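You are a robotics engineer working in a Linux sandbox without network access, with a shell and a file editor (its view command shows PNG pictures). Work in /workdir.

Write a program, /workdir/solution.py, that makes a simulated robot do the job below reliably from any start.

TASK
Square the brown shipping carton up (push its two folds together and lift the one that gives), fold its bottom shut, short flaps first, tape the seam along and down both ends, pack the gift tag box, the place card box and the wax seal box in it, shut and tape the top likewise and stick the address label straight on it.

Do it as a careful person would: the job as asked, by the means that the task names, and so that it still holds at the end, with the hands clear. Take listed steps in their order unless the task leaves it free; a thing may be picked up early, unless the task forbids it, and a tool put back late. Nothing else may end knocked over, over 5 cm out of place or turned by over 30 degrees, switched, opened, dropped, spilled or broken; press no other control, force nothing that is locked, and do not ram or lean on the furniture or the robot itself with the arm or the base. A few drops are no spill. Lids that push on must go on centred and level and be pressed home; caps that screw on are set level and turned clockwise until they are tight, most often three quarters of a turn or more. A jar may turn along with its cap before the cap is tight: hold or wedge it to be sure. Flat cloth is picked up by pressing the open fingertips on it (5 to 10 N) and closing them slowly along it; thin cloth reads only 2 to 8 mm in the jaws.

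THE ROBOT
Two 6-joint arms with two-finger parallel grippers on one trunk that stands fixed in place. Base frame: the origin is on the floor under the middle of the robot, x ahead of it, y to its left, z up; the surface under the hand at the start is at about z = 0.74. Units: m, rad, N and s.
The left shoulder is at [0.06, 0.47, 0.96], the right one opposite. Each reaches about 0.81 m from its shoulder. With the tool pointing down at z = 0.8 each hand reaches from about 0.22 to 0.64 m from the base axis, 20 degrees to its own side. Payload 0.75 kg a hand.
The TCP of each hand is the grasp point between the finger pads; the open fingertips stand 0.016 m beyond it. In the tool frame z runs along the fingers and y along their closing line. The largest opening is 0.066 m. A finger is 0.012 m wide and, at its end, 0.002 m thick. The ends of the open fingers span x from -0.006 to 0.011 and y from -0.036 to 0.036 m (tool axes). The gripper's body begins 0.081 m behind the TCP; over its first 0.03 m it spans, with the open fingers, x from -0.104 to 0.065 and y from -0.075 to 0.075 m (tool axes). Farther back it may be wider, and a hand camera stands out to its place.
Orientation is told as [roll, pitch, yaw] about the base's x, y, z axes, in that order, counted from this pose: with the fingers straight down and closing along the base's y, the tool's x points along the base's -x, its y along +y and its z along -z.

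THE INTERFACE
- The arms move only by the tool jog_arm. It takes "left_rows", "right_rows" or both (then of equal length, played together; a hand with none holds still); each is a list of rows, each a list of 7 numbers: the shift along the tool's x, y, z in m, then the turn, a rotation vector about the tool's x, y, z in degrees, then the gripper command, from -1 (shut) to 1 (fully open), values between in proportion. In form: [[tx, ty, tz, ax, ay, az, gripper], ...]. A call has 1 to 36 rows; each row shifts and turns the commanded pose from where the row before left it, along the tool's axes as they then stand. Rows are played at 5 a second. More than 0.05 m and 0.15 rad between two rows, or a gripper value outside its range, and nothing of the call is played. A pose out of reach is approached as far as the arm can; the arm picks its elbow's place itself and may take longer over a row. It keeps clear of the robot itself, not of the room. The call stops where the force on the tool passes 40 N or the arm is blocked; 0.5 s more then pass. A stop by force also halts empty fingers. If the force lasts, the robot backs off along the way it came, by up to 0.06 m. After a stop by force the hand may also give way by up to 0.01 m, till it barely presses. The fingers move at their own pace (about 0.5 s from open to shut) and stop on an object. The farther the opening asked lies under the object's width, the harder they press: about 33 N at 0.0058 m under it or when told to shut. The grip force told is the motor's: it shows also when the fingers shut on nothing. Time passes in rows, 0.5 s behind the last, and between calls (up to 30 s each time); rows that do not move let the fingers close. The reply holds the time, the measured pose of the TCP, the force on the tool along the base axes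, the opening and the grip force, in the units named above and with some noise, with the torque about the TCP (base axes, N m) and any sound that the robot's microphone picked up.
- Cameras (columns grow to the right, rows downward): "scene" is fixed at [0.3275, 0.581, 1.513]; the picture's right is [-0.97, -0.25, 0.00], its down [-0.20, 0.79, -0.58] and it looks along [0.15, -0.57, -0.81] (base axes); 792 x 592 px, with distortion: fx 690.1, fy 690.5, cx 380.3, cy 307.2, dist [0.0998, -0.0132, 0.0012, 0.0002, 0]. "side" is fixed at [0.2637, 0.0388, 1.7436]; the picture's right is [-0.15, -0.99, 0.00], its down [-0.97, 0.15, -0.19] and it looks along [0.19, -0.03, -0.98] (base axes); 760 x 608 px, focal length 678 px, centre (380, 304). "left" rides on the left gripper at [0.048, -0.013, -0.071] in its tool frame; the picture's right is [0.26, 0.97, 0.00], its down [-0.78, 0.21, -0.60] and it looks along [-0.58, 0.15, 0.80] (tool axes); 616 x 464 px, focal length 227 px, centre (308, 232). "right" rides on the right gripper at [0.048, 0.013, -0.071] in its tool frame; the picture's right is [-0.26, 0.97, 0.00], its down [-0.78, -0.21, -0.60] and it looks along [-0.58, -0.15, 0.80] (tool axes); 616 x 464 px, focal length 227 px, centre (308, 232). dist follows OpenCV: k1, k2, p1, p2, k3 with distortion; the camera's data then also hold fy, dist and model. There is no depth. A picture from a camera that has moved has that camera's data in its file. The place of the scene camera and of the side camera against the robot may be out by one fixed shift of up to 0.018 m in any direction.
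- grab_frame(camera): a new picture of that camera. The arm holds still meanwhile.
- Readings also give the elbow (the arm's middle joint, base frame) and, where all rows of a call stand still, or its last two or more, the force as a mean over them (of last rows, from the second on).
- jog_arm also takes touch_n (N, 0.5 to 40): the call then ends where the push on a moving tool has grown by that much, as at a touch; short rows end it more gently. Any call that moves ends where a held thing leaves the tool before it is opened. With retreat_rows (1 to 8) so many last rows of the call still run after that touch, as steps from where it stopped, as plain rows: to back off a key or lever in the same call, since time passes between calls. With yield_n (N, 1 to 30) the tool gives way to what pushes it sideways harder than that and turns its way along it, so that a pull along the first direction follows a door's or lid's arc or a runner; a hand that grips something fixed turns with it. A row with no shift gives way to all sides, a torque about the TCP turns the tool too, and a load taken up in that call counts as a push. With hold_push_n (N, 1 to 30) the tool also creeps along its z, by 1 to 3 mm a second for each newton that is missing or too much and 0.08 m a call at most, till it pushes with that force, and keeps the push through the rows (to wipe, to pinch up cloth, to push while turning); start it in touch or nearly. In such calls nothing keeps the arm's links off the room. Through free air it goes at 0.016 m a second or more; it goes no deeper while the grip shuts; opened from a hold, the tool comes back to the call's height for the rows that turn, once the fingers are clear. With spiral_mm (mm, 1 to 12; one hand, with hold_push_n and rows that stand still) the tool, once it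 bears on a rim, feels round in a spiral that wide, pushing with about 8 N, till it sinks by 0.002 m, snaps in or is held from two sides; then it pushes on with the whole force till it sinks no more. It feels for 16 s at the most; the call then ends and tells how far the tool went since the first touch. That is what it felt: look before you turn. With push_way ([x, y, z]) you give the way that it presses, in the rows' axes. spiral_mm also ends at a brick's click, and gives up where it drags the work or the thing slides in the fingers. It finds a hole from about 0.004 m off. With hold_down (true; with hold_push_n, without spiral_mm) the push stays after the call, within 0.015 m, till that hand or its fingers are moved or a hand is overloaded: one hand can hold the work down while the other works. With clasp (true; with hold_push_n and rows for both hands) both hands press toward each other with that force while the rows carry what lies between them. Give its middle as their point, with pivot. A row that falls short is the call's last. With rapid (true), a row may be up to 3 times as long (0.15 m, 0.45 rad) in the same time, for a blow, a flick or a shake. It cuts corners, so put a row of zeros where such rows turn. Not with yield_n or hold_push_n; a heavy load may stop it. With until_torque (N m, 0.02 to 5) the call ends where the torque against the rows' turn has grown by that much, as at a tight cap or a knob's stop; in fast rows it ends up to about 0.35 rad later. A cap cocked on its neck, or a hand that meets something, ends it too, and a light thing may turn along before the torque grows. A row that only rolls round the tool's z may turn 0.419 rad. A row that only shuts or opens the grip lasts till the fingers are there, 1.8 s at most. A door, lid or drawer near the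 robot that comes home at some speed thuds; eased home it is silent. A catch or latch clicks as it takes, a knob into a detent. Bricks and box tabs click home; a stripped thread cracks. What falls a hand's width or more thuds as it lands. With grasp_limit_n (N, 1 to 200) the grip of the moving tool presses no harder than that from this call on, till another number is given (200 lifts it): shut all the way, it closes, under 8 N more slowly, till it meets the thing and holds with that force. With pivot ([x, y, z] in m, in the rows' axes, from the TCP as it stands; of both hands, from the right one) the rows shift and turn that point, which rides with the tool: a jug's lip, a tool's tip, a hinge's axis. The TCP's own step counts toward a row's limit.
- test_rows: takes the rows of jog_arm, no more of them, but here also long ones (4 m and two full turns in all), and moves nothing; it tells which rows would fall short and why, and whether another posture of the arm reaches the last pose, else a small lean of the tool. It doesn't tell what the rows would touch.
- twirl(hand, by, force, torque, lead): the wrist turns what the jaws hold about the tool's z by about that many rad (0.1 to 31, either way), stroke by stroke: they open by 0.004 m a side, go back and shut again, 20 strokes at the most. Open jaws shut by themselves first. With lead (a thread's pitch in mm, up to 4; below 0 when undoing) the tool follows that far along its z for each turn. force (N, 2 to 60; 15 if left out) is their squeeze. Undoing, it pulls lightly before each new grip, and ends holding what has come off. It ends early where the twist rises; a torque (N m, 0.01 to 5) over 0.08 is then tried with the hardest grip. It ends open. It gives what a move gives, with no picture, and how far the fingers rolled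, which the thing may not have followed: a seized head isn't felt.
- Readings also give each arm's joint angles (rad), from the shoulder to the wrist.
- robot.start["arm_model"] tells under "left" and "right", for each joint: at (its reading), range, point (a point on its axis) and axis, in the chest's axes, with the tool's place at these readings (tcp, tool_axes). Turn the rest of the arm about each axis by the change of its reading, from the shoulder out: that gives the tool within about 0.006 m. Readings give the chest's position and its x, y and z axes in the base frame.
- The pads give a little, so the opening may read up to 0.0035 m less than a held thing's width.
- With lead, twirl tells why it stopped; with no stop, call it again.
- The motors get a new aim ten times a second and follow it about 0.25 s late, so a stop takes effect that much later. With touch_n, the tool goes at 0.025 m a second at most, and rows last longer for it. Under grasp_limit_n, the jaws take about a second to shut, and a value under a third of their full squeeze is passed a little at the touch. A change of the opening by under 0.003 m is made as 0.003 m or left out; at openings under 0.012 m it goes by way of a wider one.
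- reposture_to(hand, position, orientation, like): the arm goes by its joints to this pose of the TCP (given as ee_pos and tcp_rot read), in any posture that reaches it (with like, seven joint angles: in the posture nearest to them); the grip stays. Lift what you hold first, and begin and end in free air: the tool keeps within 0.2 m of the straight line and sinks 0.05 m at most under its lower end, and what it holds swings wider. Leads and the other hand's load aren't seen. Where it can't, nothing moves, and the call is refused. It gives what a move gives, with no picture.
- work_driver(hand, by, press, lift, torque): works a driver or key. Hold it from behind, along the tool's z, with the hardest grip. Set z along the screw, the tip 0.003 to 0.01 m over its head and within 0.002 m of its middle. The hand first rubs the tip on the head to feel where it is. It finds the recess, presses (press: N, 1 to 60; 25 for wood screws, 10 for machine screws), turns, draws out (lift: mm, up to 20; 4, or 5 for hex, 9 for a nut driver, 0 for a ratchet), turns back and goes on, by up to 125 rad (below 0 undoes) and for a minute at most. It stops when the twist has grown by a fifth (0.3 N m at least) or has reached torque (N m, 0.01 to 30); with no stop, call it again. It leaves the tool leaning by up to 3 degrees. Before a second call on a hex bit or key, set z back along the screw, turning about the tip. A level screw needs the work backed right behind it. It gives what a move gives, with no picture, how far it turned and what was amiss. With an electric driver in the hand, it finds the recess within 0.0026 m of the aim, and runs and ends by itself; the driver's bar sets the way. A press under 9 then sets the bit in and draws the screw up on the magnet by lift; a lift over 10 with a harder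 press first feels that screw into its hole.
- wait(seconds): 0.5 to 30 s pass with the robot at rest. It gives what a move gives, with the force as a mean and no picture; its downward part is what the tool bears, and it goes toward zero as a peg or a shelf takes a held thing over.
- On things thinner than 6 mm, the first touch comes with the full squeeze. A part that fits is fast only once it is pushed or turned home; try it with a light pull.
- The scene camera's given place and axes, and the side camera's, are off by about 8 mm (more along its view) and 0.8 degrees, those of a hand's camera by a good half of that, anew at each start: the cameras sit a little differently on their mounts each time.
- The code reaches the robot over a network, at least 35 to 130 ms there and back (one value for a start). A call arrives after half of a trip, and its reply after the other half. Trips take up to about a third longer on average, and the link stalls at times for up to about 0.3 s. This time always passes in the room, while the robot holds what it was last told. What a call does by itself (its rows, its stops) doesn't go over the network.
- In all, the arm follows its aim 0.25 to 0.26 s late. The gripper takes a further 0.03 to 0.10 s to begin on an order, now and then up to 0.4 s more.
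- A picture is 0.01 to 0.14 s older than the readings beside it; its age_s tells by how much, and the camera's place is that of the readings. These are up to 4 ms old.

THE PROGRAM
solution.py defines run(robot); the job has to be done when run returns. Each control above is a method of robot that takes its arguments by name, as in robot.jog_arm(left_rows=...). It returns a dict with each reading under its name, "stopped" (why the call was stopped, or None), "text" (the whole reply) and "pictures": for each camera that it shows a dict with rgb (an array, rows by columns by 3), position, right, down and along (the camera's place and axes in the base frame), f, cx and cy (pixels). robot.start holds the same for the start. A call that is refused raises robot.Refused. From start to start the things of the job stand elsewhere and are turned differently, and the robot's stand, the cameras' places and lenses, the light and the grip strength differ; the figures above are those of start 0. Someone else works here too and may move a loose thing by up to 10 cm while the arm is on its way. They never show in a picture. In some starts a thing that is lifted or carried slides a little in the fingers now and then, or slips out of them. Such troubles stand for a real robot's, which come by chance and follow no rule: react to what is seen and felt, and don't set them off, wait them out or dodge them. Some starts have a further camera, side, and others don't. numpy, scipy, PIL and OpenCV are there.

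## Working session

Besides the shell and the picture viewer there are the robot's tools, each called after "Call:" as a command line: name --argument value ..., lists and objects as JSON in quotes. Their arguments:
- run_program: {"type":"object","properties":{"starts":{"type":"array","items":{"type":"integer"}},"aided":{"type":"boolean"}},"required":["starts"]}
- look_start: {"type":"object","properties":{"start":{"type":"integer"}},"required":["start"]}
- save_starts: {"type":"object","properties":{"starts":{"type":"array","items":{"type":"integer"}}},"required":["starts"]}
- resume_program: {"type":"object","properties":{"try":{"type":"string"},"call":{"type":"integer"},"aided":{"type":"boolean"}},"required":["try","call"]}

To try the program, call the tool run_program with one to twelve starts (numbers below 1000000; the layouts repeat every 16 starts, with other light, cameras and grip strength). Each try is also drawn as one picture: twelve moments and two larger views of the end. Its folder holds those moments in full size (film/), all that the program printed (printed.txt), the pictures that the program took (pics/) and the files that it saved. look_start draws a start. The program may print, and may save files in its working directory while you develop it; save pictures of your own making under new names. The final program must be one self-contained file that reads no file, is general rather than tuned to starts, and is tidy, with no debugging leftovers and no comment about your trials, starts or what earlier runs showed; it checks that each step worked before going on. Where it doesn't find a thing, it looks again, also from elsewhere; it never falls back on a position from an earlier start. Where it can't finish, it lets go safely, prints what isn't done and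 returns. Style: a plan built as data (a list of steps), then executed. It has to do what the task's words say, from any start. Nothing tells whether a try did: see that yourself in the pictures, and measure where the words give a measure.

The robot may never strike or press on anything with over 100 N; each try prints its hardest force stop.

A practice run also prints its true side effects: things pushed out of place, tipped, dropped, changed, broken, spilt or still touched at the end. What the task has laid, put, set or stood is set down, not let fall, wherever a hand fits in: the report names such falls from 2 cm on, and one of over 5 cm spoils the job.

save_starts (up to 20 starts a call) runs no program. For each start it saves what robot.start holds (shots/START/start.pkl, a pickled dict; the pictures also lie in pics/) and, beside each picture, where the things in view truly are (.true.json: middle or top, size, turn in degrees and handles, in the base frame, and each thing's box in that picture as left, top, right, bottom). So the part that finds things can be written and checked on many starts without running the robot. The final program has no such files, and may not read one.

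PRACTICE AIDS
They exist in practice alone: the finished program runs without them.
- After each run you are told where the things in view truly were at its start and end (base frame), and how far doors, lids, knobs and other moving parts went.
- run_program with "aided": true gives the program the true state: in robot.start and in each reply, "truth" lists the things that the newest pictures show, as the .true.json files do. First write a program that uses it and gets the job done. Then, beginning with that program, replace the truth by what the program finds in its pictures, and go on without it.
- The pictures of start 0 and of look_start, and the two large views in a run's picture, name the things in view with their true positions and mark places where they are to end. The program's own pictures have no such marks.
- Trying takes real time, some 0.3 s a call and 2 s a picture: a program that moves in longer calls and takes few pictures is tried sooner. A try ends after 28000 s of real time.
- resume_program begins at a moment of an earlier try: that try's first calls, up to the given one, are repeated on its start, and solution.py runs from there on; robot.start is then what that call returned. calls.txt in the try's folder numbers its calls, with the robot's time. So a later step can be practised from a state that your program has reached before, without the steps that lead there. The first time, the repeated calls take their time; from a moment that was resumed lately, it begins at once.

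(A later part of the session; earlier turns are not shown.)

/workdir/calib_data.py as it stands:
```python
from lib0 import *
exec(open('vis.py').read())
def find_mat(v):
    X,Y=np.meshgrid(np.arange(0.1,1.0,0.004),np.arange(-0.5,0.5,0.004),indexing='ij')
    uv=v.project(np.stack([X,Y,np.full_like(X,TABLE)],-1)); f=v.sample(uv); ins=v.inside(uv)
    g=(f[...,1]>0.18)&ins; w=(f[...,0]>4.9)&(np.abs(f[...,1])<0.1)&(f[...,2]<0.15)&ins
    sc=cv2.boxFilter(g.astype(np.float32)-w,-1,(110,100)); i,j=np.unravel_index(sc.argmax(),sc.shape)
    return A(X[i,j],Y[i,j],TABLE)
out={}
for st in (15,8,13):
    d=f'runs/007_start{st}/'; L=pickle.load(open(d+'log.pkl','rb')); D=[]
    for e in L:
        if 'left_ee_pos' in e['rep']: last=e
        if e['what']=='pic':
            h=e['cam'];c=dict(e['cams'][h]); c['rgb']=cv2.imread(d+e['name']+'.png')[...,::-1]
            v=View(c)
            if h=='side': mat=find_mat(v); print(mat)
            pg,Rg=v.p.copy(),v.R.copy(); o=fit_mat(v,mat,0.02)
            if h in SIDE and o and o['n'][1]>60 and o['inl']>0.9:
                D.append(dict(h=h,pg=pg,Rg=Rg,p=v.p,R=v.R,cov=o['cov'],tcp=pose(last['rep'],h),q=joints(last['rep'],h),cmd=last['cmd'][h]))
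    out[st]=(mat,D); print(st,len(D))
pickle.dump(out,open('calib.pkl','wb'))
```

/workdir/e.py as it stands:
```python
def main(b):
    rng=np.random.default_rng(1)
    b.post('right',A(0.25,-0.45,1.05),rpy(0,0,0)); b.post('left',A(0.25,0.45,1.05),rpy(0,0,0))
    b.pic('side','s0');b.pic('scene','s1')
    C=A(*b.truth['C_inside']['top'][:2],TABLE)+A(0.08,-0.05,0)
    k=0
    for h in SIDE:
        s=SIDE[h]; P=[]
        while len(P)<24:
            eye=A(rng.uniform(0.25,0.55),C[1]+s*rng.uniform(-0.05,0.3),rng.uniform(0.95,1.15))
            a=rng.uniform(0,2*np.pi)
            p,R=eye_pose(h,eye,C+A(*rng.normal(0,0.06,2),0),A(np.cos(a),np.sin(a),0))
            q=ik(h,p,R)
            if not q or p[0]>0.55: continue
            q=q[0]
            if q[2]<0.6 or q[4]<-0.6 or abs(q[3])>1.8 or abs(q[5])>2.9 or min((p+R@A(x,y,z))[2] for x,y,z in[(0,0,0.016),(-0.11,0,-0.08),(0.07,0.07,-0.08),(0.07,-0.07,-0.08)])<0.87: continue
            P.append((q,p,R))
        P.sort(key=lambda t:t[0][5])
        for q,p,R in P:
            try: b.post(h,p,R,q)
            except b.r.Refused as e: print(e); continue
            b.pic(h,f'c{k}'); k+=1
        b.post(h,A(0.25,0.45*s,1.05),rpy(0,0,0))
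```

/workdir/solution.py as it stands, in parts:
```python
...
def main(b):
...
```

View /workdir/v/a.png

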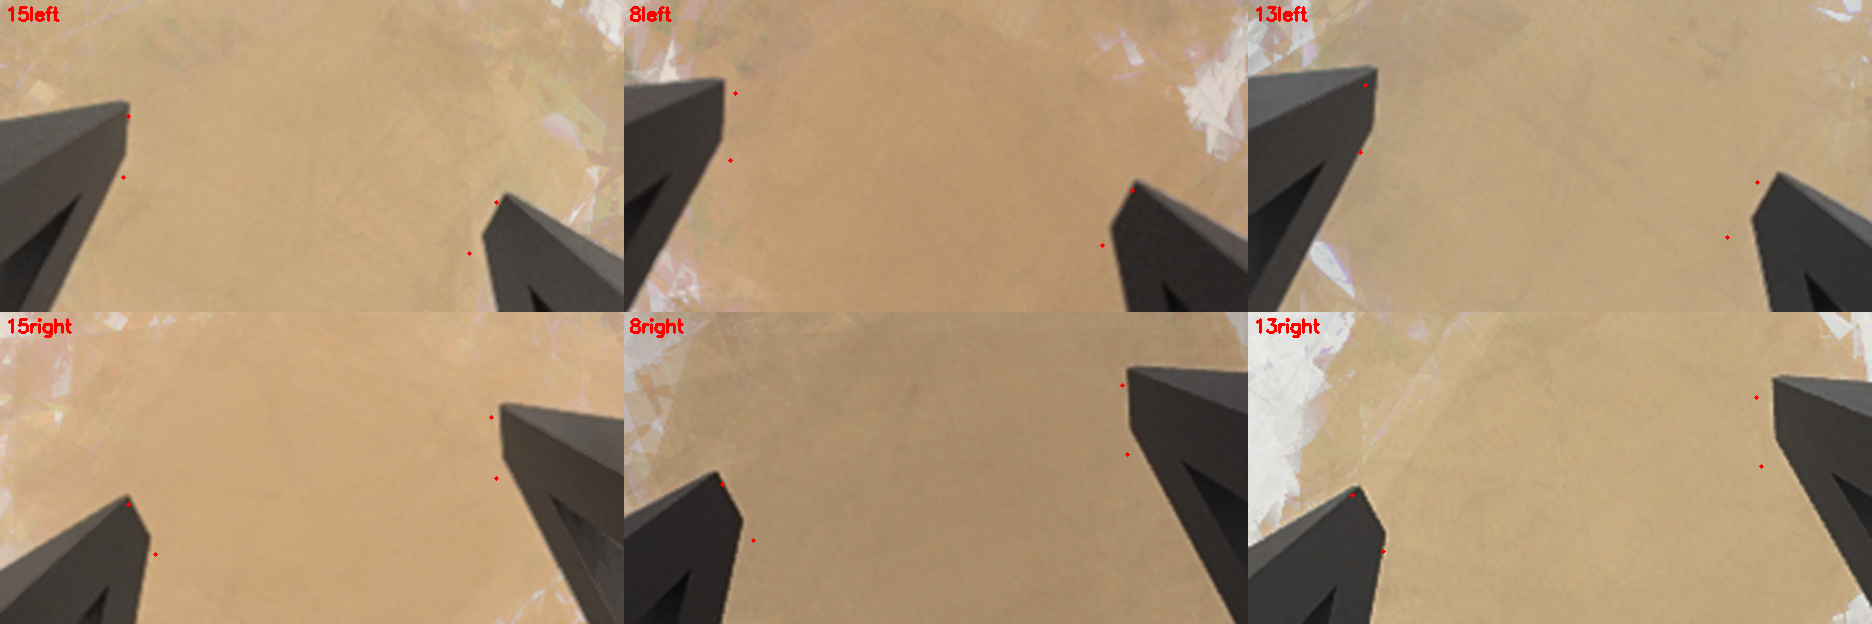

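```bash
cd /workdir; mkdir -p src old; mv lib0.py dev.py vis.py calib_data.py old/; cat > src/a_geo.py <<'E'
import cv2
import numpy as np
from scipy.optimize import least_squares
from scipy.spatial.transform import Rotation

# ---------------------------------------------------------------- geometry

EX, EY, EZ = np.eye(3)
TABLE = 0.74
rad, deg = np.radians, np.degrees
norm = np.linalg.norm


class Trouble(Exception):
    """A step did not come off."""


def vec(*a):
    return np.array(a, float)


def unit(v):
    v = np.asarray(v, float)
    return v / norm(v)


def rot(v):
    """Rotation matrix of a rotation vector."""
    t = norm(v)
    if t < 1e-12:
        return np.eye(3)
    x, y, z = np.asarray(v) / t
    k = np.array([[0, -z, y], [z, 0, -x], [-y, x, 0]])
    return np.eye(3) + np.sin(t) * k + (1 - np.cos(t)) * k @ k


def rotvec(R):
    return Rotation.from_matrix(R).as_rotvec()


def wrap(a, period=2 * np.pi):
    return (a + period / 2) % period - period / 2


def heading(a):
    return vec(np.cos(a), np.sin(a), 0)


def aim(z, x):
    """Axes whose z is as given and whose x lies as near as it can to the given one."""
    z = unit(z)
    x = unit(x - z * (z @ np.asarray(x, float)))
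    return np.column_stack([x, np.cross(z, x), z])


class Pose:
    """A place and axes; pose @ pose chains them, pose(points) maps points outward."""

    def __init__(self, p=(0, 0, 0), R=np.eye(3)):
        self.p, self.R = np.array(p, float), np.array(R, float)

    def __matmul__(self, other):
        return Pose(self.p + self.R @ other.p, self.R @ other.R)

    def __call__(self, points):
        return np.asarray(points, float) @ self.R.T + self.p

    def __add__(self, shift):
        return Pose(self.p + shift, self.R)

    def inv(self):
        return Pose(-self.R.T @ self.p, self.R.T)

    def toward(self, other, t):
        return Pose(self.p + t * (other.p - self.p), self.R @ rot(t * rotvec(self.R.T @ other.R)))

    def gap(self, other):
        return norm(other.p - self.p), norm(rotvec(self.R.T @ other.R))


# ---------------------------------------------------------------- the arms' kinematics

SIDE = {"left": 1, "right": -1}
Q_LOW = vec(-3.054, -1.815, 0.035, -3.054, -1.832, -3.054)
Q_HIGH = vec(3.054, 1.221, 3.106, 3.054, 2.199, 3.054)
UPPER, CRANK, FORE, HAND = np.hypot(0.3, 0.06), np.arctan2(0.06, 0.3), 0.3, 0.2
DOWN = np.diag([-1.0, 1.0, -1.0])
FLANGE = np.array([[0, 0, 1], [0, 1, 0], [-1, 0, 0.0]])
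TIP = vec(0.004, 0, 0.016)


def shoulder(hand):
    return vec(0.06, 0.47 * SIDE[hand], 0.96)


def chain(hand, q):
    """Points on the six joint axes, the axes and the pose of the TCP."""
    s, base = SIDE[hand], shoulder(hand)
    R1 = rot(-s * q[0] * EZ)
    elbow = base + R1 @ rot(q[1] * EY) @ vec(0.06, 0, 0.3)
    R3 = R1 @ rot((q[1] + q[2] - np.pi / 2) * EY)
    wrist = elbow + FORE * R3[:, 0]
    R4 = R3 @ rot(-s * q[3] * EX)
    R6 = R4 @ rot(q[4] * EY) @ rot(-s * q[5] * EX)
    axes = [-s * EZ, R1[:, 1], R1[:, 1], -s * R3[:, 0], R4[:, 1], -s * R6[:, 0]]
    points = [base, base, elbow, wrist, wrist, wrist]
    return np.array(points), np.array(axes), Pose(wrist + HAND * R6[:, 0], R6 @ FLANGE)


def forward(hand, q):
    return chain(hand, q)[2]


def inverse(hand, pose, near):
    """Elbow-up joint angles for a pose, the nearest to `near` first; limits are not checked."""
    s = SIDE[hand]
    w = pose.p - HAND * pose.R[:, 2] - shoulder(hand)
    c = (w @ w - UPPER ** 2 - FORE ** 2) / (2 * UPPER * FORE)
    if abs(c) > 1:
        return []
    bend = np.arccos(c)
    q1 = -s * np.arctan2(w[1], w[0])
    q2 = np.arctan2(np.hypot(w[0], w[1]), w[2]) - np.arctan2(FORE * np.sin(bend), UPPER + FORE * c) - CRANK
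    q3 = bend + CRANK
    M = (rot(-s * q1 * EZ) @ rot((q2 + q3 - np.pi / 2) * EY)).T @ pose.R @ FLANGE.T
    found = [vec(q1, q2, q3, -s * np.arctan2(k * M[1, 0], -k * M[2, 0]), k * np.arccos(np.clip(M[0, 0], -1, 1)),
                 -s * np.arctan2(k * M[0, 1], k * M[0, 2])) for k in (1, -1)]
    return sorted(found, key=lambda q: np.abs(q - near)[3:].sum())


E
cat > src/b_vis.py <<'E'
# ---------------------------------------------------------------- pictures

def camera_pose(picture):
    axes = np.column_stack([picture["right"], picture["down"], picture["along"]])
    return Pose(picture["position"], Rotation.from_matrix(axes).as_matrix())


class View:
    """A picture with its camera. Its features are log brightness, log green/red and log green/blue."""

    def __init__(self, name, picture, pose):
        self.name, self.pose, self.rgb = name, pose, np.asarray(picture["rgb"])
        self.f = vec(picture["f"], picture.get("fy", picture["f"]))
        self.c = vec(picture["cx"], picture["cy"])
        self.dist = picture.get("dist")
        self.size = vec(*self.rgb.shape[1::-1])
        log = np.log(cv2.GaussianBlur(self.rgb.astype(np.float32), (0, 0), 0.6) + 12)
        self.feat = np.dstack([log.mean(2), log[..., 1] - log[..., 0], log[..., 1] - log[..., 2]])

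    def depth(self, points):
        return (np.asarray(points) - self.pose.p) @ self.pose.R[:, 2]

    def project(self, points, pose=None):
        pose = pose or self.pose
        X = (np.asarray(points, float) - pose.p) @ pose.R
        xy = X[..., :2] / np.maximum(X[..., 2:], 1e-3)
        if self.dist is not None:
            k1, k2, p1, p2, k3 = self.dist
            x, y = xy[..., 0], xy[..., 1]
            r2 = np.minimum(x * x + y * y, 2.0)
            k = 1 + r2 * (k1 + r2 * (k2 + r2 * k3))
            xy = np.stack([x * k + 2 * p1 * x * y + p2 * (r2 + 2 * x * x),
                           y * k + p1 * (r2 + 2 * y * y) + 2 * p2 * x * y], -1)
        return xy * self.f + self.c

    def inside(self, uv, margin=2):
        return ((uv > margin) & (uv < self.size - 1 - margin)).all(-1)

    def sample(self, uv, image=None):
        image = self.feat if image is None else image
        flat = uv.reshape(-1, 2).astype(np.float32)
        grid = np.vstack([flat, np.zeros((1000 - len(flat) % 1000, 2), np.float32)]).reshape(-1, 1000, 2)
        out = cv2.remap(image, grid[..., 0], grid[..., 1], cv2.INTER_LINEAR, borderMode=cv2.BORDER_REPLICATE)
        return out.reshape((-1,) + image.shape[2:])[:len(flat)].reshape(uv.shape[:-1] + image.shape[2:])

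    def across(self, points, along, outward):
        """Where edge points lie in the picture, the edge's normal there, and pixels per metre along it."""
        uv = self.project(points)
        t = self.project(points + 1e-3 * along) - uv
        n = t[:, ::-1] * (-1, 1) / (norm(t, axis=1, keepdims=True) + 1e-12)
        k = ((self.project(points + 1e-3 * outward) - uv) * n).sum(1)
        return uv, n * np.where(k < 0, -1, 1)[:, None], np.abs(k) * 1e3

    def profile(self, uv, n, reach, image=None):
        """Half-pixel steps across an edge: the steps, what is seen there, and whether it is in the picture."""
        d = np.arange(-reach, reach + 0.01, 0.5)
        line = uv[:, None] + d[None, :, None] * n[:, None]
        t = (n[:, ::-1] * (-1.5, 1.5))[:, None]
        return d, sum(self.sample(line + k * t, image) for k in (-1, 0, 1)) / 3, self.inside(line)


def peak(d, score):
    """Place and height of each row's highest score."""
    k = np.clip(score.argmax(1), 1, len(d) - 2)
    a, b, c = (score[np.arange(len(k)), k + j] for j in (-1, 0, 1))
    return d[k] + 0.5 * np.clip(0.5 * (a - c) / np.minimum(a - 2 * b + c, -1e-9), -1, 1), b * (b >= a) * (b >= c)


def along_lines(lines, step):
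    """Points on (from, to, outward) lines, with the lines' directions and outward directions."""
    out = []
    for a, b, outward in lines:
        a, b = np.asarray(a, float), np.asarray(b, float)
        k = max(2, round(norm(b - a) / step))
        out.append([a + (b - a) * ((np.arange(k) + 0.5) / k)[:, None], np.tile(unit(b - a), (k, 1)),
                    np.tile(vec(*outward), (k, 1))])
    return [np.vstack(part) for part in zip(*out)]


def soften(r):
    """Residuals whose squares sum to a Cauchy loss."""
    return np.sign(r) * np.sqrt(np.log1p(r * r))


def table_grid(xs, ys, z):
    X, Y = np.meshgrid(xs, ys, indexing="ij")
    return np.stack([X, Y, np.full_like(X, z)], -1)


# ---------------------------------------------------------------- the cutting mat, as a ruler for all cameras

MAT_HALF = vec(0.2, 0.22, 0)
MAT_RIM = along_lines([((k * 0.2, -0.22, 0), (k * 0.2, 0.22, 0), (k, 0, 0)) for k in (1, -1)]
                      + [((-0.2, k * 0.22, 0), (0.2, k * 0.22, 0), (0, k, 0)) for k in (1, -1)], 0.005)
MAT_GRID = along_lines([((x, -0.2, 0), (x, 0.2, 0), EX) for x in np.arange(-0.18, 0.18, 0.05)]
                       + [((-0.18, y, 0), (0.18, y, 0), EY) for y in np.arange(-0.2, 0.21, 0.05)], 0.01)


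def find_mat(views):
    """Middle of the mat: the place that holds the most green and the least bare table."""
    grid = table_grid(np.arange(0.1, 1.0, 0.004), np.arange(-0.5, 0.5, 0.004), TABLE)
    score = np.zeros(grid.shape[:2], np.float32)
    for view in views:
        uv = view.project(grid)
        f = view.sample(uv)
        bare = (f[..., 0] > 4.9) & (np.abs(f[..., 1]) < 0.1) & (f[..., 2] < 0.15)
        score += ((f[..., 1] > 0.18) * 1.0 - bare) * view.inside(uv) / len(views)
    score = cv2.boxFilter(score, -1, (110, 100))
    return grid[np.unravel_index(score.argmax(), score.shape)] if score.max() > 0.08 else None


def mat_marks(view, mat, reach, grid):
    """Points of the mat's rim or grid lines, with where they are seen and the normal there."""
    points, along, outward = MAT_GRID if grid else MAT_RIM
    points = points + mat
    uv, n, scale = view.across(points, along, outward)
    ok = view.inside(uv, 6 if grid else -reach) & (view.depth(points) > 0.03) & (scale > (300 if grid else 100))
    points, uv, n = points[ok], uv[ok], n[ok]
    if not len(points):
        return points, uv, n
    d, f, seen = view.profile(uv, n, reach + 3)
    if grid:
        a, mid, b = f[:, 2:-10], f[:, 6:-6], f[:, 10:-2]
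        good = (np.minimum(a[..., 1], b[..., 1]) > 0.15) & (np.abs(a[..., 0] - b[..., 0]) < 0.12)
        score = (mid[..., 0] - 0.5 * (a[..., 0] + b[..., 0])) / 0.03
    else:
        a, b, light = f[:, :-12], f[:, 12:], np.exp(f[..., 0])
        good = ((a[..., 1] - b[..., 1] > 0.12) & (a[..., 1] > 0.1) & (b[..., 0] - a[..., 0] > 0.15)
                & (b[..., 2] < 0.17) & seen[:, :-12] & seen[:, 12:])
        score = (light[:, 7:-5] - light[:, 5:-7]) / 6
    off, height = peak(d[6:-6], score * good)
    return points[height > 1], (uv + off[:, None] * n)[height > 1], n[height > 1]


def align_to_mat(view, mat, shift, turn, reaches):
    """Moves the view's camera so that the mat fits. Returns the fit's information matrix, or None."""
    given, x = view.pose, np.zeros(6)

    def moved(x):
        return Pose(given.p + x[:3], rot(x[3:]) @ given.R)

    def misses(x):
        return ((view.project(points, moved(x)) - uv) * n).sum(1)

    for reach in reaches:
        marks = [mat_marks(view, mat, reach, grid) for grid in ((False, True) if reach <= 3 else (False,))]
        points, uv, n = (np.vstack(part) for part in zip(*marks))
        if len(points) < 25:
            view.pose = given
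            return None
        fit = least_squares(lambda x: np.r_[0.5 * soften(misses(x) / max(0.4, reach / 6)), x[:3] / shift, x[3:] / turn],
                            x, x_scale=[0.01] * 3 + [0.03] * 3, max_nfev=30)
        x = fit.x
        view.pose = moved(x)
    if np.mean(np.abs(misses(x)) < 0.7) < 0.85:
        view.pose = given
        return None
    view.grid_marks = len(marks[-1][0])
    return fit.jac.T @ fit.jac


E
cat > src/c_rig.py <<'E'
# ---------------------------------------------------------------- moving the arms

LAG = rad(vec(0.1, 0.8, 0.48, 0.25, 0.27, 0.2))         # how far friction keeps each joint behind its command
GIVE = rad(vec(0.2, 0.21, 0.3, 1.6, 1.6, 1.6))          # how far each joint gives to a torque of 1 N m
ERROR_SPREAD = np.r_[rad(vec(0.8, 0.5, 0.5, 3, 2, 3)), 0.012, 0.012, 0.002, [0.0035] * 3, [rad(0.5)] * 3]


def read_pose(reply, hand):
    return Pose(reply[hand + "_ee_pos"], Rotation.from_euler("xyz", reply[hand + "_tcp_rot"]).as_matrix() @ DOWN)


def tips_at(point, R):
    """The pose of the TCP that puts the middle of the fingertips at a point."""
    return Pose(point - R @ TIP, R)


class Arm:
    """One arm: how its true pose differs from its readings, and what to command to reach a true pose."""

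    def __init__(self, hand, start):
        self.hand, self.side = hand, SIDE[hand]
        self.error = np.zeros(15)                       # joint offsets, shift of the base, shift and turn of the camera
        self.sightings = []
        self.command = read_pose(start, hand)
        self.mount = self.command.inv() @ camera_pose(start["pictures"][hand])
        self.read(start)
        self.aim = self.q.copy()                        # the joint readings that the last row was meant to give
        self.trend, self.bias = np.zeros(6), np.zeros(6)
        self.grip, self.load, self.push = 1.0, (0.0, np.zeros(3)), np.zeros(3)

    def read(self, reply):
        rough = np.delete(reply[self.hand + "_joint angles"], 2)
        self.q = (inverse(self.hand, read_pose(reply, self.hand), rough) or [rough])[0]
        self.opening = reply[self.hand + "_finger_gap"]
        self.force = vec(*reply[self.hand + "_wrist_force"])

    def true(self, q, error=None):
        error = self.error if error is None else error
        return forward(self.hand, q + error[:6]) + error[6:9]

    def eye(self, error=None):
        error = self.error if error is None else error
        return Pose(self.mount.p + error[9:12], rot(error[12:]) @ self.mount.R)

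    @property
    def pose(self):
        return self.true(self.q)

    @property
    def goal(self):
        return self.true(self.aim)

    def solve(self, pose, near=None, margin=0.06):
        """The joint readings for a true pose, or None."""
        near = self.aim if near is None else near
        for q in inverse(self.hand, pose + -self.error[6:9], near + self.error[:6]):
            q = q - self.error[:6]
            if (q > Q_LOW + margin).all() and (q < Q_HIGH - margin).all() and q[2] > CRANK + 0.15:
                return q
        return None

    def sag(self, q):
        """How far the joints give under the arm's own weight, the load and the push that is asked for."""
        points, axes, tcp = chain(self.hand, q)
        weight = -9.81 * EZ
        loads = [(points[2], 0.7 * weight, 2), (points[3], 0.5 * weight, 3), (tcp((-0.015, 0, -0.12)), 0.3 * weight, 6),
                 (tcp(self.load[1]), self.load[0] * weight, 6), (tcp(TIP), -self.push, 6)]
        torque = sum((np.cross(at - points, force) * axes).sum(1) * (np.arange(6) < n) for at, force, n in loads)
        return GIVE * torque + self.bias

    def row(self, q):
        """The next row, for the joints to come to rest at q."""
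        self.trend = np.clip(self.trend + (q - self.aim) / rad(0.12), -1, 1)
        ask = q - self.sag(q) + LAG * self.trend
        ask[2] = max(ask[2], CRANK + 0.1)
        command = forward(self.hand, np.clip(ask, Q_LOW + 0.01, Q_HIGH - 0.01))
        step = self.command.inv() @ command
        shift, turn = step.p, rotvec(step.R)
        shift, turn = shift * min(1, 0.0495 / (norm(shift) + 1e-12)), turn * min(1, 0.149 / (norm(turn) + 1e-12))
        self.command, self.aim = self.command @ Pose(shift, rot(turn)), q
        return [float(x) for x in (*shift, *deg(turn), self.grip)]

    def calibrate(self, q, pose, information):
        """Takes in one sighting of the camera's true pose at the joint readings q."""
        floor = np.diag([0.0005 ** 2] * 3 + [0.002 ** 2] * 3)
        weight = np.linalg.cholesky(np.linalg.inv(np.linalg.inv(information) + floor)).T
        self.sightings.append((q, pose, weight))

        def misses(x):
            out = []
            for q, seen, weight in self.sightings:
                eye = self.true(q, x * ERROR_SPREAD) @ self.eye(x * ERROR_SPREAD)
                out.append(weight @ np.r_[seen.p - eye.p, rotvec(seen.R @ eye.R.T)])
            return np.concatenate(out)

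        fit = least_squares(lambda x: np.r_[misses(x), x], self.error / ERROR_SPREAD, loss="soft_l1", f_scale=2.0)
        self.error = fit.x * ERROR_SPREAD
        return np.abs(misses(fit.x)).max()


class Rig:
    """Both arms and all cameras, in the frame in which the mat lies where it was first seen."""

    def __init__(self, robot):
        self.robot, self.reply = robot, robot.start
        self.arms = {hand: Arm(hand, robot.start) for hand in SIDE}
        self.left, self.right = self.arms["left"], self.arms["right"]
        self.fixed = {name: camera_pose(p) for name, p in robot.start["pictures"].items() if name not in SIDE}
        self.mat = None

    def call(self, control, **arguments):
        self.reply = getattr(self.robot, control)(**arguments)
        for arm in self.arms.values():
            arm.read(self.reply)
        return self.reply

    def look(self, name):
        picture = self.robot.grab_frame(camera=name)["pictures"][name]
        if name in self.fixed:
            return View(name, picture, self.fixed[name])
        arm = self.arms[name]
        q = (inverse(name, camera_pose(picture) @ arm.mount.inv(), arm.q) or [arm.q])[0]
        view = View(name, picture, arm.true(q) @ arm.eye())
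        view.q = q
        return view

    def play(self, tracks, **options):
        """Plays joint tracks ({arm: [q, ...]}) together, a row for each entry. False where it was stopped."""
        count = max(len(track) for track in tracks.values())
        for first in range(0, count, 36):
            rows = {arm.hand + "_rows": [arm.row(track[min(k, len(track) - 1)]) for k in range(first, min(count, first + 36))]
                    for arm, track in tracks.items()}
            if self.call("jog_arm", **rows, **options)["stopped"]:
                for arm in tracks:
                    arm.command, arm.aim = read_pose(self.reply, arm.hand), arm.q.copy()
                return False
        return True

    def follow(self, paths, **options):
        """Plays paths of true poses ({arm: [pose, ...]}) together, with more rows where one would be too long."""
        tracks = {}
        for arm, path in paths.items():
            tracks[arm] = [arm.aim]
            for pose in path:
                q = arm.solve(pose, tracks[arm][-1])
                if q is None or np.abs(q - tracks[arm][-1]).max() > 1.5:
                    raise Trouble(f"the {arm.hand} hand can't reach {np.round(pose.p, 3)}")
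                tracks[arm].append(q)
        count = max(len(track) for track in tracks.values())
        fine = {arm: [] for arm in tracks}
        for k in range(1, count):
            ends = {arm: (track[min(k - 1, len(track) - 1)], track[min(k, len(track) - 1)]) for arm, track in tracks.items()}
            parts = max(joint_rows(arm, a, b) for arm, (a, b) in ends.items())
            for arm, (a, b) in ends.items():
                fine[arm] += [a + (b - a) * (j + 1) / parts for j in range(parts)]
        return self.play(fine, **options)

    def move(self, goals, speed=0.2, **options):
        """Straight lines through one or more poses ({arm: pose or [pose, ...]}), the hands keeping pace."""
        goals = {arm: [arm.goal] + (list(goal) if isinstance(goal, list) else [goal]) for arm, goal in goals.items()}
        paths = {arm: [] for arm in goals}
        for k in range(1, max(len(goal) for goal in goals.values())):
            ends = {arm: (goal[min(k - 1, len(goal) - 1)], goal[min(k, len(goal) - 1)]) for arm, goal in goals.items()}
            parts = max(1, *(int(np.ceil(max(d, a / 3) * 5 / speed - 1e-6)) for d, a in (p.gap(q) for p, q in ends.values())))
            for arm, (a, b) in ends.items():
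                paths[arm] += [a.toward(b, (j + 1) / parts) for j in range(parts)]
        return self.follow(paths, **options)

    def swing(self, goals):
        """Goes by the joints to poses or joint readings, through free air."""
        ends = {arm: arm.solve(goal) if isinstance(goal, Pose) else goal for arm, goal in goals.items()}
        if any(q is None for q in ends.values()):
            raise Trouble("a pose is out of reach")
        parts = max(joint_rows(arm, arm.aim, q) for arm, q in ends.items())
        return self.play({arm: [arm.aim + (q - arm.aim) * (j + 1) / parts for j in range(parts)] for arm, q in ends.items()})

    def sync(self, arm, q):
        """Goes by the joints to q, and leaves the commanded pose known exactly."""
        arm.trend = np.clip(arm.trend + (q - arm.aim) / rad(0.12), -1, 1)
        arm.command, arm.aim = forward(arm.hand, q - arm.sag(q) + LAG * arm.trend), q
        self.call("reposture_to", hand=arm.hand, position=arm.command.p.tolist(), like=np.insert(q, 2, 0).tolist(),
                  orientation=Rotation.from_matrix(arm.command.R @ DOWN).as_euler("xyz").tolist())

    def settle(self, *arms):
        """In free air: learns by how much the joints have missed their aim, and makes up for it."""
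        for arm in arms:
            miss = arm.q - arm.aim
            arm.bias += miss * np.where(miss * arm.trend < 0, 1.0, 0.7)
            arm.trend = np.where(np.abs(miss) > rad(0.15), -np.sign(miss), arm.trend)
        self.play({arm: [arm.aim] for arm in arms})

    def grip(self, grips, rows=1, **options):
        for arm, value in grips.items():
            arm.grip = value
        self.play({arm: [arm.aim] * rows for arm in grips}, **options)


def joint_rows(arm, a, b):
    """How many rows a straight move of the joints takes."""
    poses = [forward(arm.hand, a + (b - a) * t) for t in np.linspace(0, 1, 5 if np.abs(b - a).max() > 0.3 else 2)]
    rate = max(max(d / 0.044, turn / 0.135) for d, turn in (p.gap(q) for p, q in zip(poses, poses[1:]))) * (len(poses) - 1)
    return max(1, int(np.ceil(max(rate, np.abs(b - a).max() / 0.25))))


# ---------------------------------------------------------------- calibration

# camera's place from the mat's middle (y to the hand's own side), height over the table, and the wrist's roll
SIGHTINGS = [(-0.13, 0.22, 0.36, 0.6), (-0.04, 0.14, 0.27, 2.3), (-0.17, 0.05, 0.27, 1.2), (-0.2, 0.15, 0.24, -0.8),
             (-0.02, 0.25, 0.30, -1.9), (-0.12, 0.1, 0.33, -0.2), (-0.1, 0.2, 0.3, 1.7)]


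def parked(arm):
    return vec(0.25, -0.45, 1.75, 0, 1.75, 0.25)


def gaze(arm, eye, target, roll):
    """Joint readings that put the hand's camera at `eye`, looking at `target`, with the wrist rolled about so."""
    poses = [Pose(eye, aim(target - eye, heading(a))) @ arm.eye().inv() for a in np.arange(0, 2 * np.pi, 0.2)]
    found = [q for q in (arm.solve(pose, vec(0, 0, 0, 0, 1.5, roll), 0.15) for pose in poses) if q is not None]
    found = [q for q in found if q[2] > 0.55 and q[4] > 0.25]
    return min(found, key=lambda q: abs(q[5] - roll), default=None)


def calibrate(rig):
    for arm in rig.arms.values():
        rig.sync(arm, parked(arm))
    views = [rig.look(name) for name in rig.fixed]
    rig.mat = find_mat(views)
    if rig.mat is None:
        raise Trouble("the mat is not to be seen")
    for view in views:
        if align_to_mat(view, rig.mat, 0.012, 0.015, (25, 12, 6, 3, 2)) is not None:
            rig.fixed[view.name] = view.pose
    for arm in rig.arms.values():
        for x, y, z, roll in SIGHTINGS:
            q = gaze(arm, rig.mat + vec(x, y * arm.side, z), rig.mat + vec(-0.02, 0.03 * arm.side, 0), roll)
            if q is None:
                continue
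            rig.sync(arm, q)
            view = rig.look(arm.hand)
            information = align_to_mat(view, rig.mat, 0.02, 0.06, (45, 25, 12, 6, 3, 2))
            if information is not None and view.grid_marks > 50:
                worst = arm.calibrate(view.q, view.pose, information)
                if len(arm.sightings) >= 5 and worst < 4:
                    break
        rig.sync(arm, parked(arm))
        if len(arm.sightings) < 3:
            raise Trouble(f"the {arm.hand} hand's camera can't be set against the mat")


E
cat > src/z_dev.py <<'E'
# ---- dev harness
import os, sys, pickle, time
np.set_printoptions(precision=4, suppress=True, linewidth=200)
LOG=[]; TRUTH={}; NCALL=[0]
def short(n): return n.replace('brown shipping carton','C').replace(' ','_')
class Spy:
    def __init__(s,robot): s._r=robot; s.start=robot.start; s.Refused=robot.Refused; s.rig=None; s.note(robot.start)
    def note(s,rep):
        for t in rep.get('truth',[]): TRUTH[short(t['name'])]=dict(t,call=NCALL[0])
    def __getattr__(s,name):
        def f(**kw):
            rep=getattr(s._r,name)(**kw); NCALL[0]+=1; s.note(rep)
            if rep['stopped']: print(f'[{NCALL[0]}] STOP',rep['stopped'][:110])
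            extra=[l for l in rep['text'].split('\n') if not l.startswith(('t:','left_','right_','chest','left joints','right joints','stopped','taken'))]
            if extra: print(f'[{NCALL[0]}]   >>',extra)
            LOG.append(dict(n=NCALL[0],name=name,kw={k:v for k,v in kw.items() if not k.endswith('_rows')},hands=[k[:-5] for k in kw if k.endswith('_rows')],
                rep={k:v for k,v in rep.items() if k!='pictures'},
                cams={k:{a:b for a,b in c.items() if a!='rgb'} for k,c in rep.get('pictures',{}).items()},
                arms={h:dict(aim=a.aim.copy(),trend=a.trend.copy(),bias=a.bias.copy(),cmd=(a.command.p,a.command.R),err=a.error.copy(),load=a.load,push=a.push.copy()) for h,a in s.rig.arms.items()} if s.rig else None))
            for k,c in rep.get('pictures',{}).items():
                os.makedirs('im',exist_ok=True); cv2.imwrite(f'im/{NCALL[0]:03d}_{k}.png',np.asarray(c['rgb'])[...,::-1])
            return rep
        return f
def plain(o):
    if isinstance(o,Arm): return {'@':'ArmRef','hand':o.hand}
    if type(o).__name__ in globals() and hasattr(o,'__dict__'): return {'@':type(o).__name__,**{k:plain(v) for k,v in o.__dict__.items()}}
    if isinstance(o,dict): return {k:plain(v) for k,v in o.items()}
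    if isinstance(o,(list,tuple)): return type(o)(plain(v) for v in o)
    return o
def unplain(o,rig=None):
    if isinstance(o,dict):
        if o.get('@')=='ArmRef': return rig.arms[o['hand']]
        if '@' in o:
            x=object.__new__(globals()[o['@']]); x.__dict__.update({k:unplain(v,rig) for k,v in o.items() if k!='@'}); return x
        return {k:unplain(v,rig) for k,v in o.items()}
    if isinstance(o,(list,tuple)): return type(o)(unplain(v,rig) for v in o)
    return o
def checkpoint(rig,name):
    st=dict(n=NCALL[0],truth=TRUTH,arms={h:plain(a.__dict__) for h,a in rig.arms.items()},rig=plain({k:v for k,v in rig.__dict__.items() if k not in('robot','reply','arms','left','right')}))
    pickle.dump(st,open(f'ck_{name}.pkl','wb')); print(f'== checkpoint {name} call {NCALL[0]} t={rig.reply.get("t")}')
def restore(robot,path):
    st=pickle.load(open(path,'rb')); rig=object.__new__(Rig); rig.robot=robot; rig.arms={}; rig.reply=robot.start if robot else {}
    for h,d in st['arms'].items():
        a=object.__new__(Arm); a.__dict__.update(unplain(d)); rig.arms[h]=a
    rig.left,rig.right=rig.arms['left'],rig.arms['right']; rig.__dict__.update(unplain(st['rig'],rig)); NCALL[0]=st['n']; TRUTH.update(st['truth'])
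    return rig
def say(rig,tag,*arms):
    for a in arms or rig.arms.values():
        p,g=a.pose,a.goal
        print(f"[{NCALL[0]} t={rig.reply['t']}] {tag} {a.hand[0]} tip{np.round(p(TIP),3)} e{np.round((p(TIP)-g(TIP))*1e3,1)} r{np.round(deg(rotvec(p.R@g.R.T)),1)} F{a.force} gap{a.opening}")
def tcarton(tag=''):
    c=TRUTH.get('C_inside'); n=max(v['call'] for v in TRUTH.values())
    print('   ',tag,c['top'],c['yaw'],' '.join(f"{k[2:].replace('_flap','').replace('_bottom','B').replace('_top','T').replace('_wall','W')}={v['now']:.0f}" for k,v in sorted(TRUTH.items()) if 'now' in v and v['call']>=n-1))
def snap(rig,*names):
    return [rig.look(n) for n in names or rig.fixed]
def run(robot):
    sys.stdout=open('out.txt','w',buffering=1)
    spy=Spy(robot)
    rig=restore(spy,RESUME) if RESUME else Rig(spy)
    spy.rig=rig
    try: main(rig)
    except Trouble as e: print('TROUBLE',e)
    finally: pickle.dump(LOG,open('log.pkl','wb'))
RESUME=None
E
cat > mk <<'E'
#!/bin/bash
cd /workdir; cat src/[a-y]_*.py src/z_dev.py > lib.py; cat lib.py "$@" > solution.py; python3 -m py_compile solution.py
E
./mk; cat > t.py <<'E'
from lib import *
s=pickle.load(open('shots/1/start.pkl','rb'))
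for h in SIDE:
    a=Arm(h,s); print(forward(h,parked(a)).p, forward(h,parked(a)).R[:,2])
    for mat in (vec(0.44,-0.08,0.74),vec(0.61,0.13,0.74)):
        for x,y,z,roll in SIGHTINGS:
            q=gaze(a,mat+vec(x,y*a.side,z),mat+vec(-0.02,0.03*a.side,0),roll)
            print(h,None if q is None else (np.round(q,2),np.round(a.true(q).p,2)))
E
python3 t.py
```

```text
[0.2837 0.4129 1.1373] [ 0.0886 -0.0226 -0.9958]
left (array([0.61, 0.06, 1.94, 1.2 , 0.94, 0.61]), array([0.33, 0.1 , 1.03]))
left (array([0.78, 0.37, 1.85, 1.74, 0.37, 1.01]), array([0.41, 0.03, 0.93]))
left (array([1.03, 0.49, 1.37, 0.32, 0.88, 1.25]), array([ 0.31, -0.04,  0.93]))
left (array([ 1.24,  0.34,  2.28, -2.61,  0.88, -0.8 ]), array([0.29, 0.04, 0.92]))
left (array([ 0.83,  0.13,  1.94, -0.54,  0.31, -1.8 ]), array([0.42, 0.12, 0.97]))
left (array([0.89, 0.83, 0.55, 0.4 , 1.82, 0.65]), array([0.34, 0.  , 0.99]))
left (array([0.62, 0.24, 1.99, 1.53, 0.83, 0.43]), array([0.36, 0.08, 0.97]))
left (array([-0.04,  0.34,  1.59,  1.11,  1.42,  0.56]), array([0.5 , 0.31, 1.03]))
left (array([0.33, 0.37, 1.77, 1.1 , 0.29, 2.02]), array([0.58, 0.24, 0.93]))
left (array([0.44, 0.29, 1.83, 0.97, 0.59, 0.72]), array([0.48, 0.17, 0.93]))
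left (array([ 0.73,  0.29,  1.8 , -0.69,  0.94, -0.47]), array([0.46, 0.25, 0.92]))
left (array([ 0.27,  0.53,  1.12, -0.04,  1.25, -1.88]), array([0.59, 0.33, 0.97]))
left (array([0.37, 0.82, 0.59, 0.43, 1.93, 0.33]), array([0.51, 0.21, 0.99]))
left (array([0.28, 0.13, 2.1 , 2.08, 0.26, 1.17]), array([0.53, 0.29, 0.97]))
[ 0.2837 -0.4129  1.1373] [ 0.0886  0.0226 -0.9958]
right (array([ 0.13, -0.27,  2.39,  1.37,  1.06,  0.64]), array([ 0.33, -0.26,  1.03]))
right (array([0.54, 0.06, 2.3 , 2.01, 0.35, 0.91]), array([ 0.41, -0.19,  0.93]))
right (array([ 0.84, -0.02,  2.23,  0.89,  0.3 ,  0.99]), array([ 0.31, -0.12,  0.94]))
right (array([ 0.69,  0.01,  2.77,  2.74,  0.93, -0.62]), array([ 0.29, -0.2 ,  0.92]))
right (array([ 0.54, -0.05,  2.  , -0.15,  0.77, -1.82]), array([ 0.42, -0.28,  0.97]))
right (array([ 0.85,  0.42,  1.24, -0.06,  1.77, -0.2 ]), array([ 0.34, -0.16,  0.99]))
right (array([ 0.36, -0.15,  2.57,  2.08,  0.69,  0.54]), array([ 0.36, -0.24,  0.97]))
right (array([0.5 , 0.78, 0.74, 0.91, 1.42, 0.82]), array([ 0.5 , -0.05,  1.03]))
right (array([0.67, 0.85, 0.98, 0.79, 0.48, 2.14]), array([0.58, 0.02, 0.93]))
right (array([0.86, 0.86, 0.81, 0.31, 0.76, 1.64]), array([0.48, 0.09, 0.94]))
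right (array([ 1.09,  0.68,  1.58, -1.99,  0.8 , -0.8 ]), array([0.46, 0.01, 0.92]))
right (array([ 0.69,  0.84,  0.65, -0.18,  1.12, -1.9 ]), array([ 0.59, -0.07,  0.97]))
right (array([0.71, 0.88, 0.63, 0.61, 1.02, 1.57]), array([0.51, 0.05, 0.99]))
right (array([0.62, 0.56, 1.51, 1.73, 0.46, 0.97]), array([ 0.53, -0.03,  0.97]))
```

```bash
cd /workdir; sed -i 's/if q\[2\] > 0.55 and q\[4\] > 0.25\]/if q[2] > 0.55 and q[4] > 0.25 and abs(q[3]) < 1.4]/' src/c_rig.py; ./mk
cat > t.py <<'E'
from lib import *
import json
for i in range(16):
    s=pickle.load(open(f'shots/{i}/start.pkl','rb'))
    T={short(t['name']):t for t in json.load(open(f'shots/{i}/pics/000_side.true.json'))['things']}
    V=[View(n,p,camera_pose(p)) for n,p in s['pictures'].items() if n not in SIDE]
    mat=find_mat(V); out=f'{i} {mat[:2]}'
    C=T['C_inside']; u=heading(rad(C['yaw'])); w=np.cross(EZ,u); c=vec(*C['top'][:2],0.75)+0.0395*w
    for v in V:
        ok=align_to_mat(v,mat,0.012,0.015,(25,12,6,3,2)) is not None
        def med(P,k=70):
            uv=v.project(P); f=v.sample(uv)[v.inside(uv)]; f=f[f[:,0]>np.percentile(f[:,0],50)]; return np.round(np.median(f,0),2)
        g=table_grid(np.linspace(-1,1,30),np.linspace(-1,1,30),0).reshape(-1,3)
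        tb=med(np.vstack([mat+MAT_RIM[0]+MAT_RIM[2]*0.02]))
        out+=f" | {v.name} {ok} tab{tb} cart{np.round(med(c+0.075*u+np.outer(g[:,0],u)*0.15+np.outer(g[:,1],w)*0.1)-tb,2)} mat{np.round(med(mat+vec(0.15,0,0)+g*(0.03,0.18,0))-tb,2)}"
    print(out)
E
python3 t.py
```

```text
0 [0.52  0.096] | scene True tab[5.48 0.04 0.02] cart[-0.3  -0.15  0.23] mat[-0.53  0.3   0.16] | side True tab[ 5.41 -0.01  0.04] cart[-0.31 -0.14  0.24] mat[-0.58  0.35  0.19]
1 [0.608 0.136] | scene True tab[ 5.43 -0.    0.  ] cart[-0.29 -0.13  0.2 ] mat[-0.67  0.38  0.13] | side True tab[5.46 0.   0.01] cart[-0.28 -0.13  0.19] mat[-0.69  0.42  0.14]
2 [0.564 0.08 ] | scene True tab[5.52 0.   0.01] cart[-0.29 -0.12  0.2 ] mat[-0.53  0.34  0.12] | side True tab[ 5.56 -0.02  0.03] cart[-0.27 -0.13  0.2 ] mat[-0.56  0.38  0.14]
3 [0.52  0.092] | scene True tab[ 5.48 -0.01  0.04] cart[-0.34 -0.15  0.24] mat[-0.65  0.4   0.18] | side True tab[ 5.51 -0.04  0.06] cart[-0.33 -0.14  0.24] mat[-0.62  0.4   0.18]
4 [0.476 0.08 ] | scene True tab[5.36 0.   0.02] cart[-0.3  -0.15  0.23] mat[-0.6   0.33  0.17] | side True tab[ 5.56 -0.01  0.05] cart[-0.3  -0.18  0.23] mat[-0.63  0.33  0.18]
5 [0.48  0.076] | scene True tab[ 5.57  0.03 -0.  ] cart[-0.27 -0.12  0.19] mat[-0.47  0.28  0.1 ] | side True tab[ 5.54 -0.01  0.02] cart[-0.26 -0.13  0.21] mat[-0.54  0.36  0.15]
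6 [ 0.452 -0.072] | scene True tab[ 5.39 -0.02  0.01] cart[-0.31 -0.13  0.2 ] mat[-0.54  0.33  0.11] | side True tab[ 5.31 -0.01  0.  ] cart[-0.32 -0.13  0.21] mat[-0.6   0.39  0.14]
7 [0.5   0.032] | scene True tab[ 5.4  -0.02  0.06] cart[-0.38 -0.15  0.26] mat[-0.66  0.38  0.17] | side True tab[ 5.42 -0.02  0.06] cart[-0.36 -0.15  0.26] mat[-0.67  0.4   0.18]
8 [ 0.452 -0.068] | scene True tab[ 5.45 -0.01  0.  ] cart[-0.38 -0.15  0.23] mat[-0.64  0.34  0.12] | side True tab[ 5.49 -0.06  0.05] cart[-0.38 -0.15  0.23] mat[-0.72  0.42  0.14]
9 [ 0.472 -0.004] | scene True tab[ 5.48  0.07 -0.05] cart[-0.33 -0.13  0.22] mat[-0.66  0.42  0.14] | side True tab[ 5.44 -0.01  0.02] cart[-0.36 -0.14  0.22] mat[-0.68  0.42  0.13]
10 [0.512 0.032] | scene True tab[ 5.41  0.01 -0.  ] cart[-0.37 -0.14  0.24] mat[-0.68  0.41  0.15] | side True tab[ 5.51 -0.01  0.02] cart[-0.36 -0.14  0.24] mat[-0.59  0.33  0.14]
11 [0.564 0.036] | scene True tab[ 5.44 -0.03  0.04] cart[-0.31 -0.13  0.23] mat[-0.62  0.41  0.16] | side True tab[ 5.38 -0.02  0.03] cart[-0.31 -0.14  0.22] mat[-0.63  0.39  0.15]
12 [0.456 0.08 ] | scene True tab[ 5.46 -0.02  0.04] cart[-0.31 -0.15  0.24] mat[-0.58  0.36  0.17] | side True tab[ 5.48 -0.02  0.05] cart[-0.29 -0.14  0.23] mat[-0.55  0.36  0.17]
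13 [ 0.516 -0.028] | scene True tab[5.45 0.01 0.01] cart[-0.37 -0.14  0.24] mat[-0.59  0.33  0.12] | side True tab[ 5.42 -0.01  0.02] cart[-0.34 -0.14  0.23] mat[-0.61  0.39  0.14]
14 [ 0.524 -0.02 ] | scene True tab[ 5.5  -0.02  0.05] cart[-0.34 -0.15  0.22] mat[-0.54  0.35  0.14] | side True tab[ 5.47 -0.02  0.03] cart[-0.33 -0.14  0.22] mat[-0.58  0.38  0.15]
15 [ 0.52 -0.02] | scene True tab[ 5.43 -0.01  0.03] cart[-0.36 -0.15  0.24] mat[-0.62  0.31  0.15] | side True tab[ 5.39 -0.05  0.06] cart[-0.35 -0.15  0.25] mat[-0.72  0.42  0.18]
```

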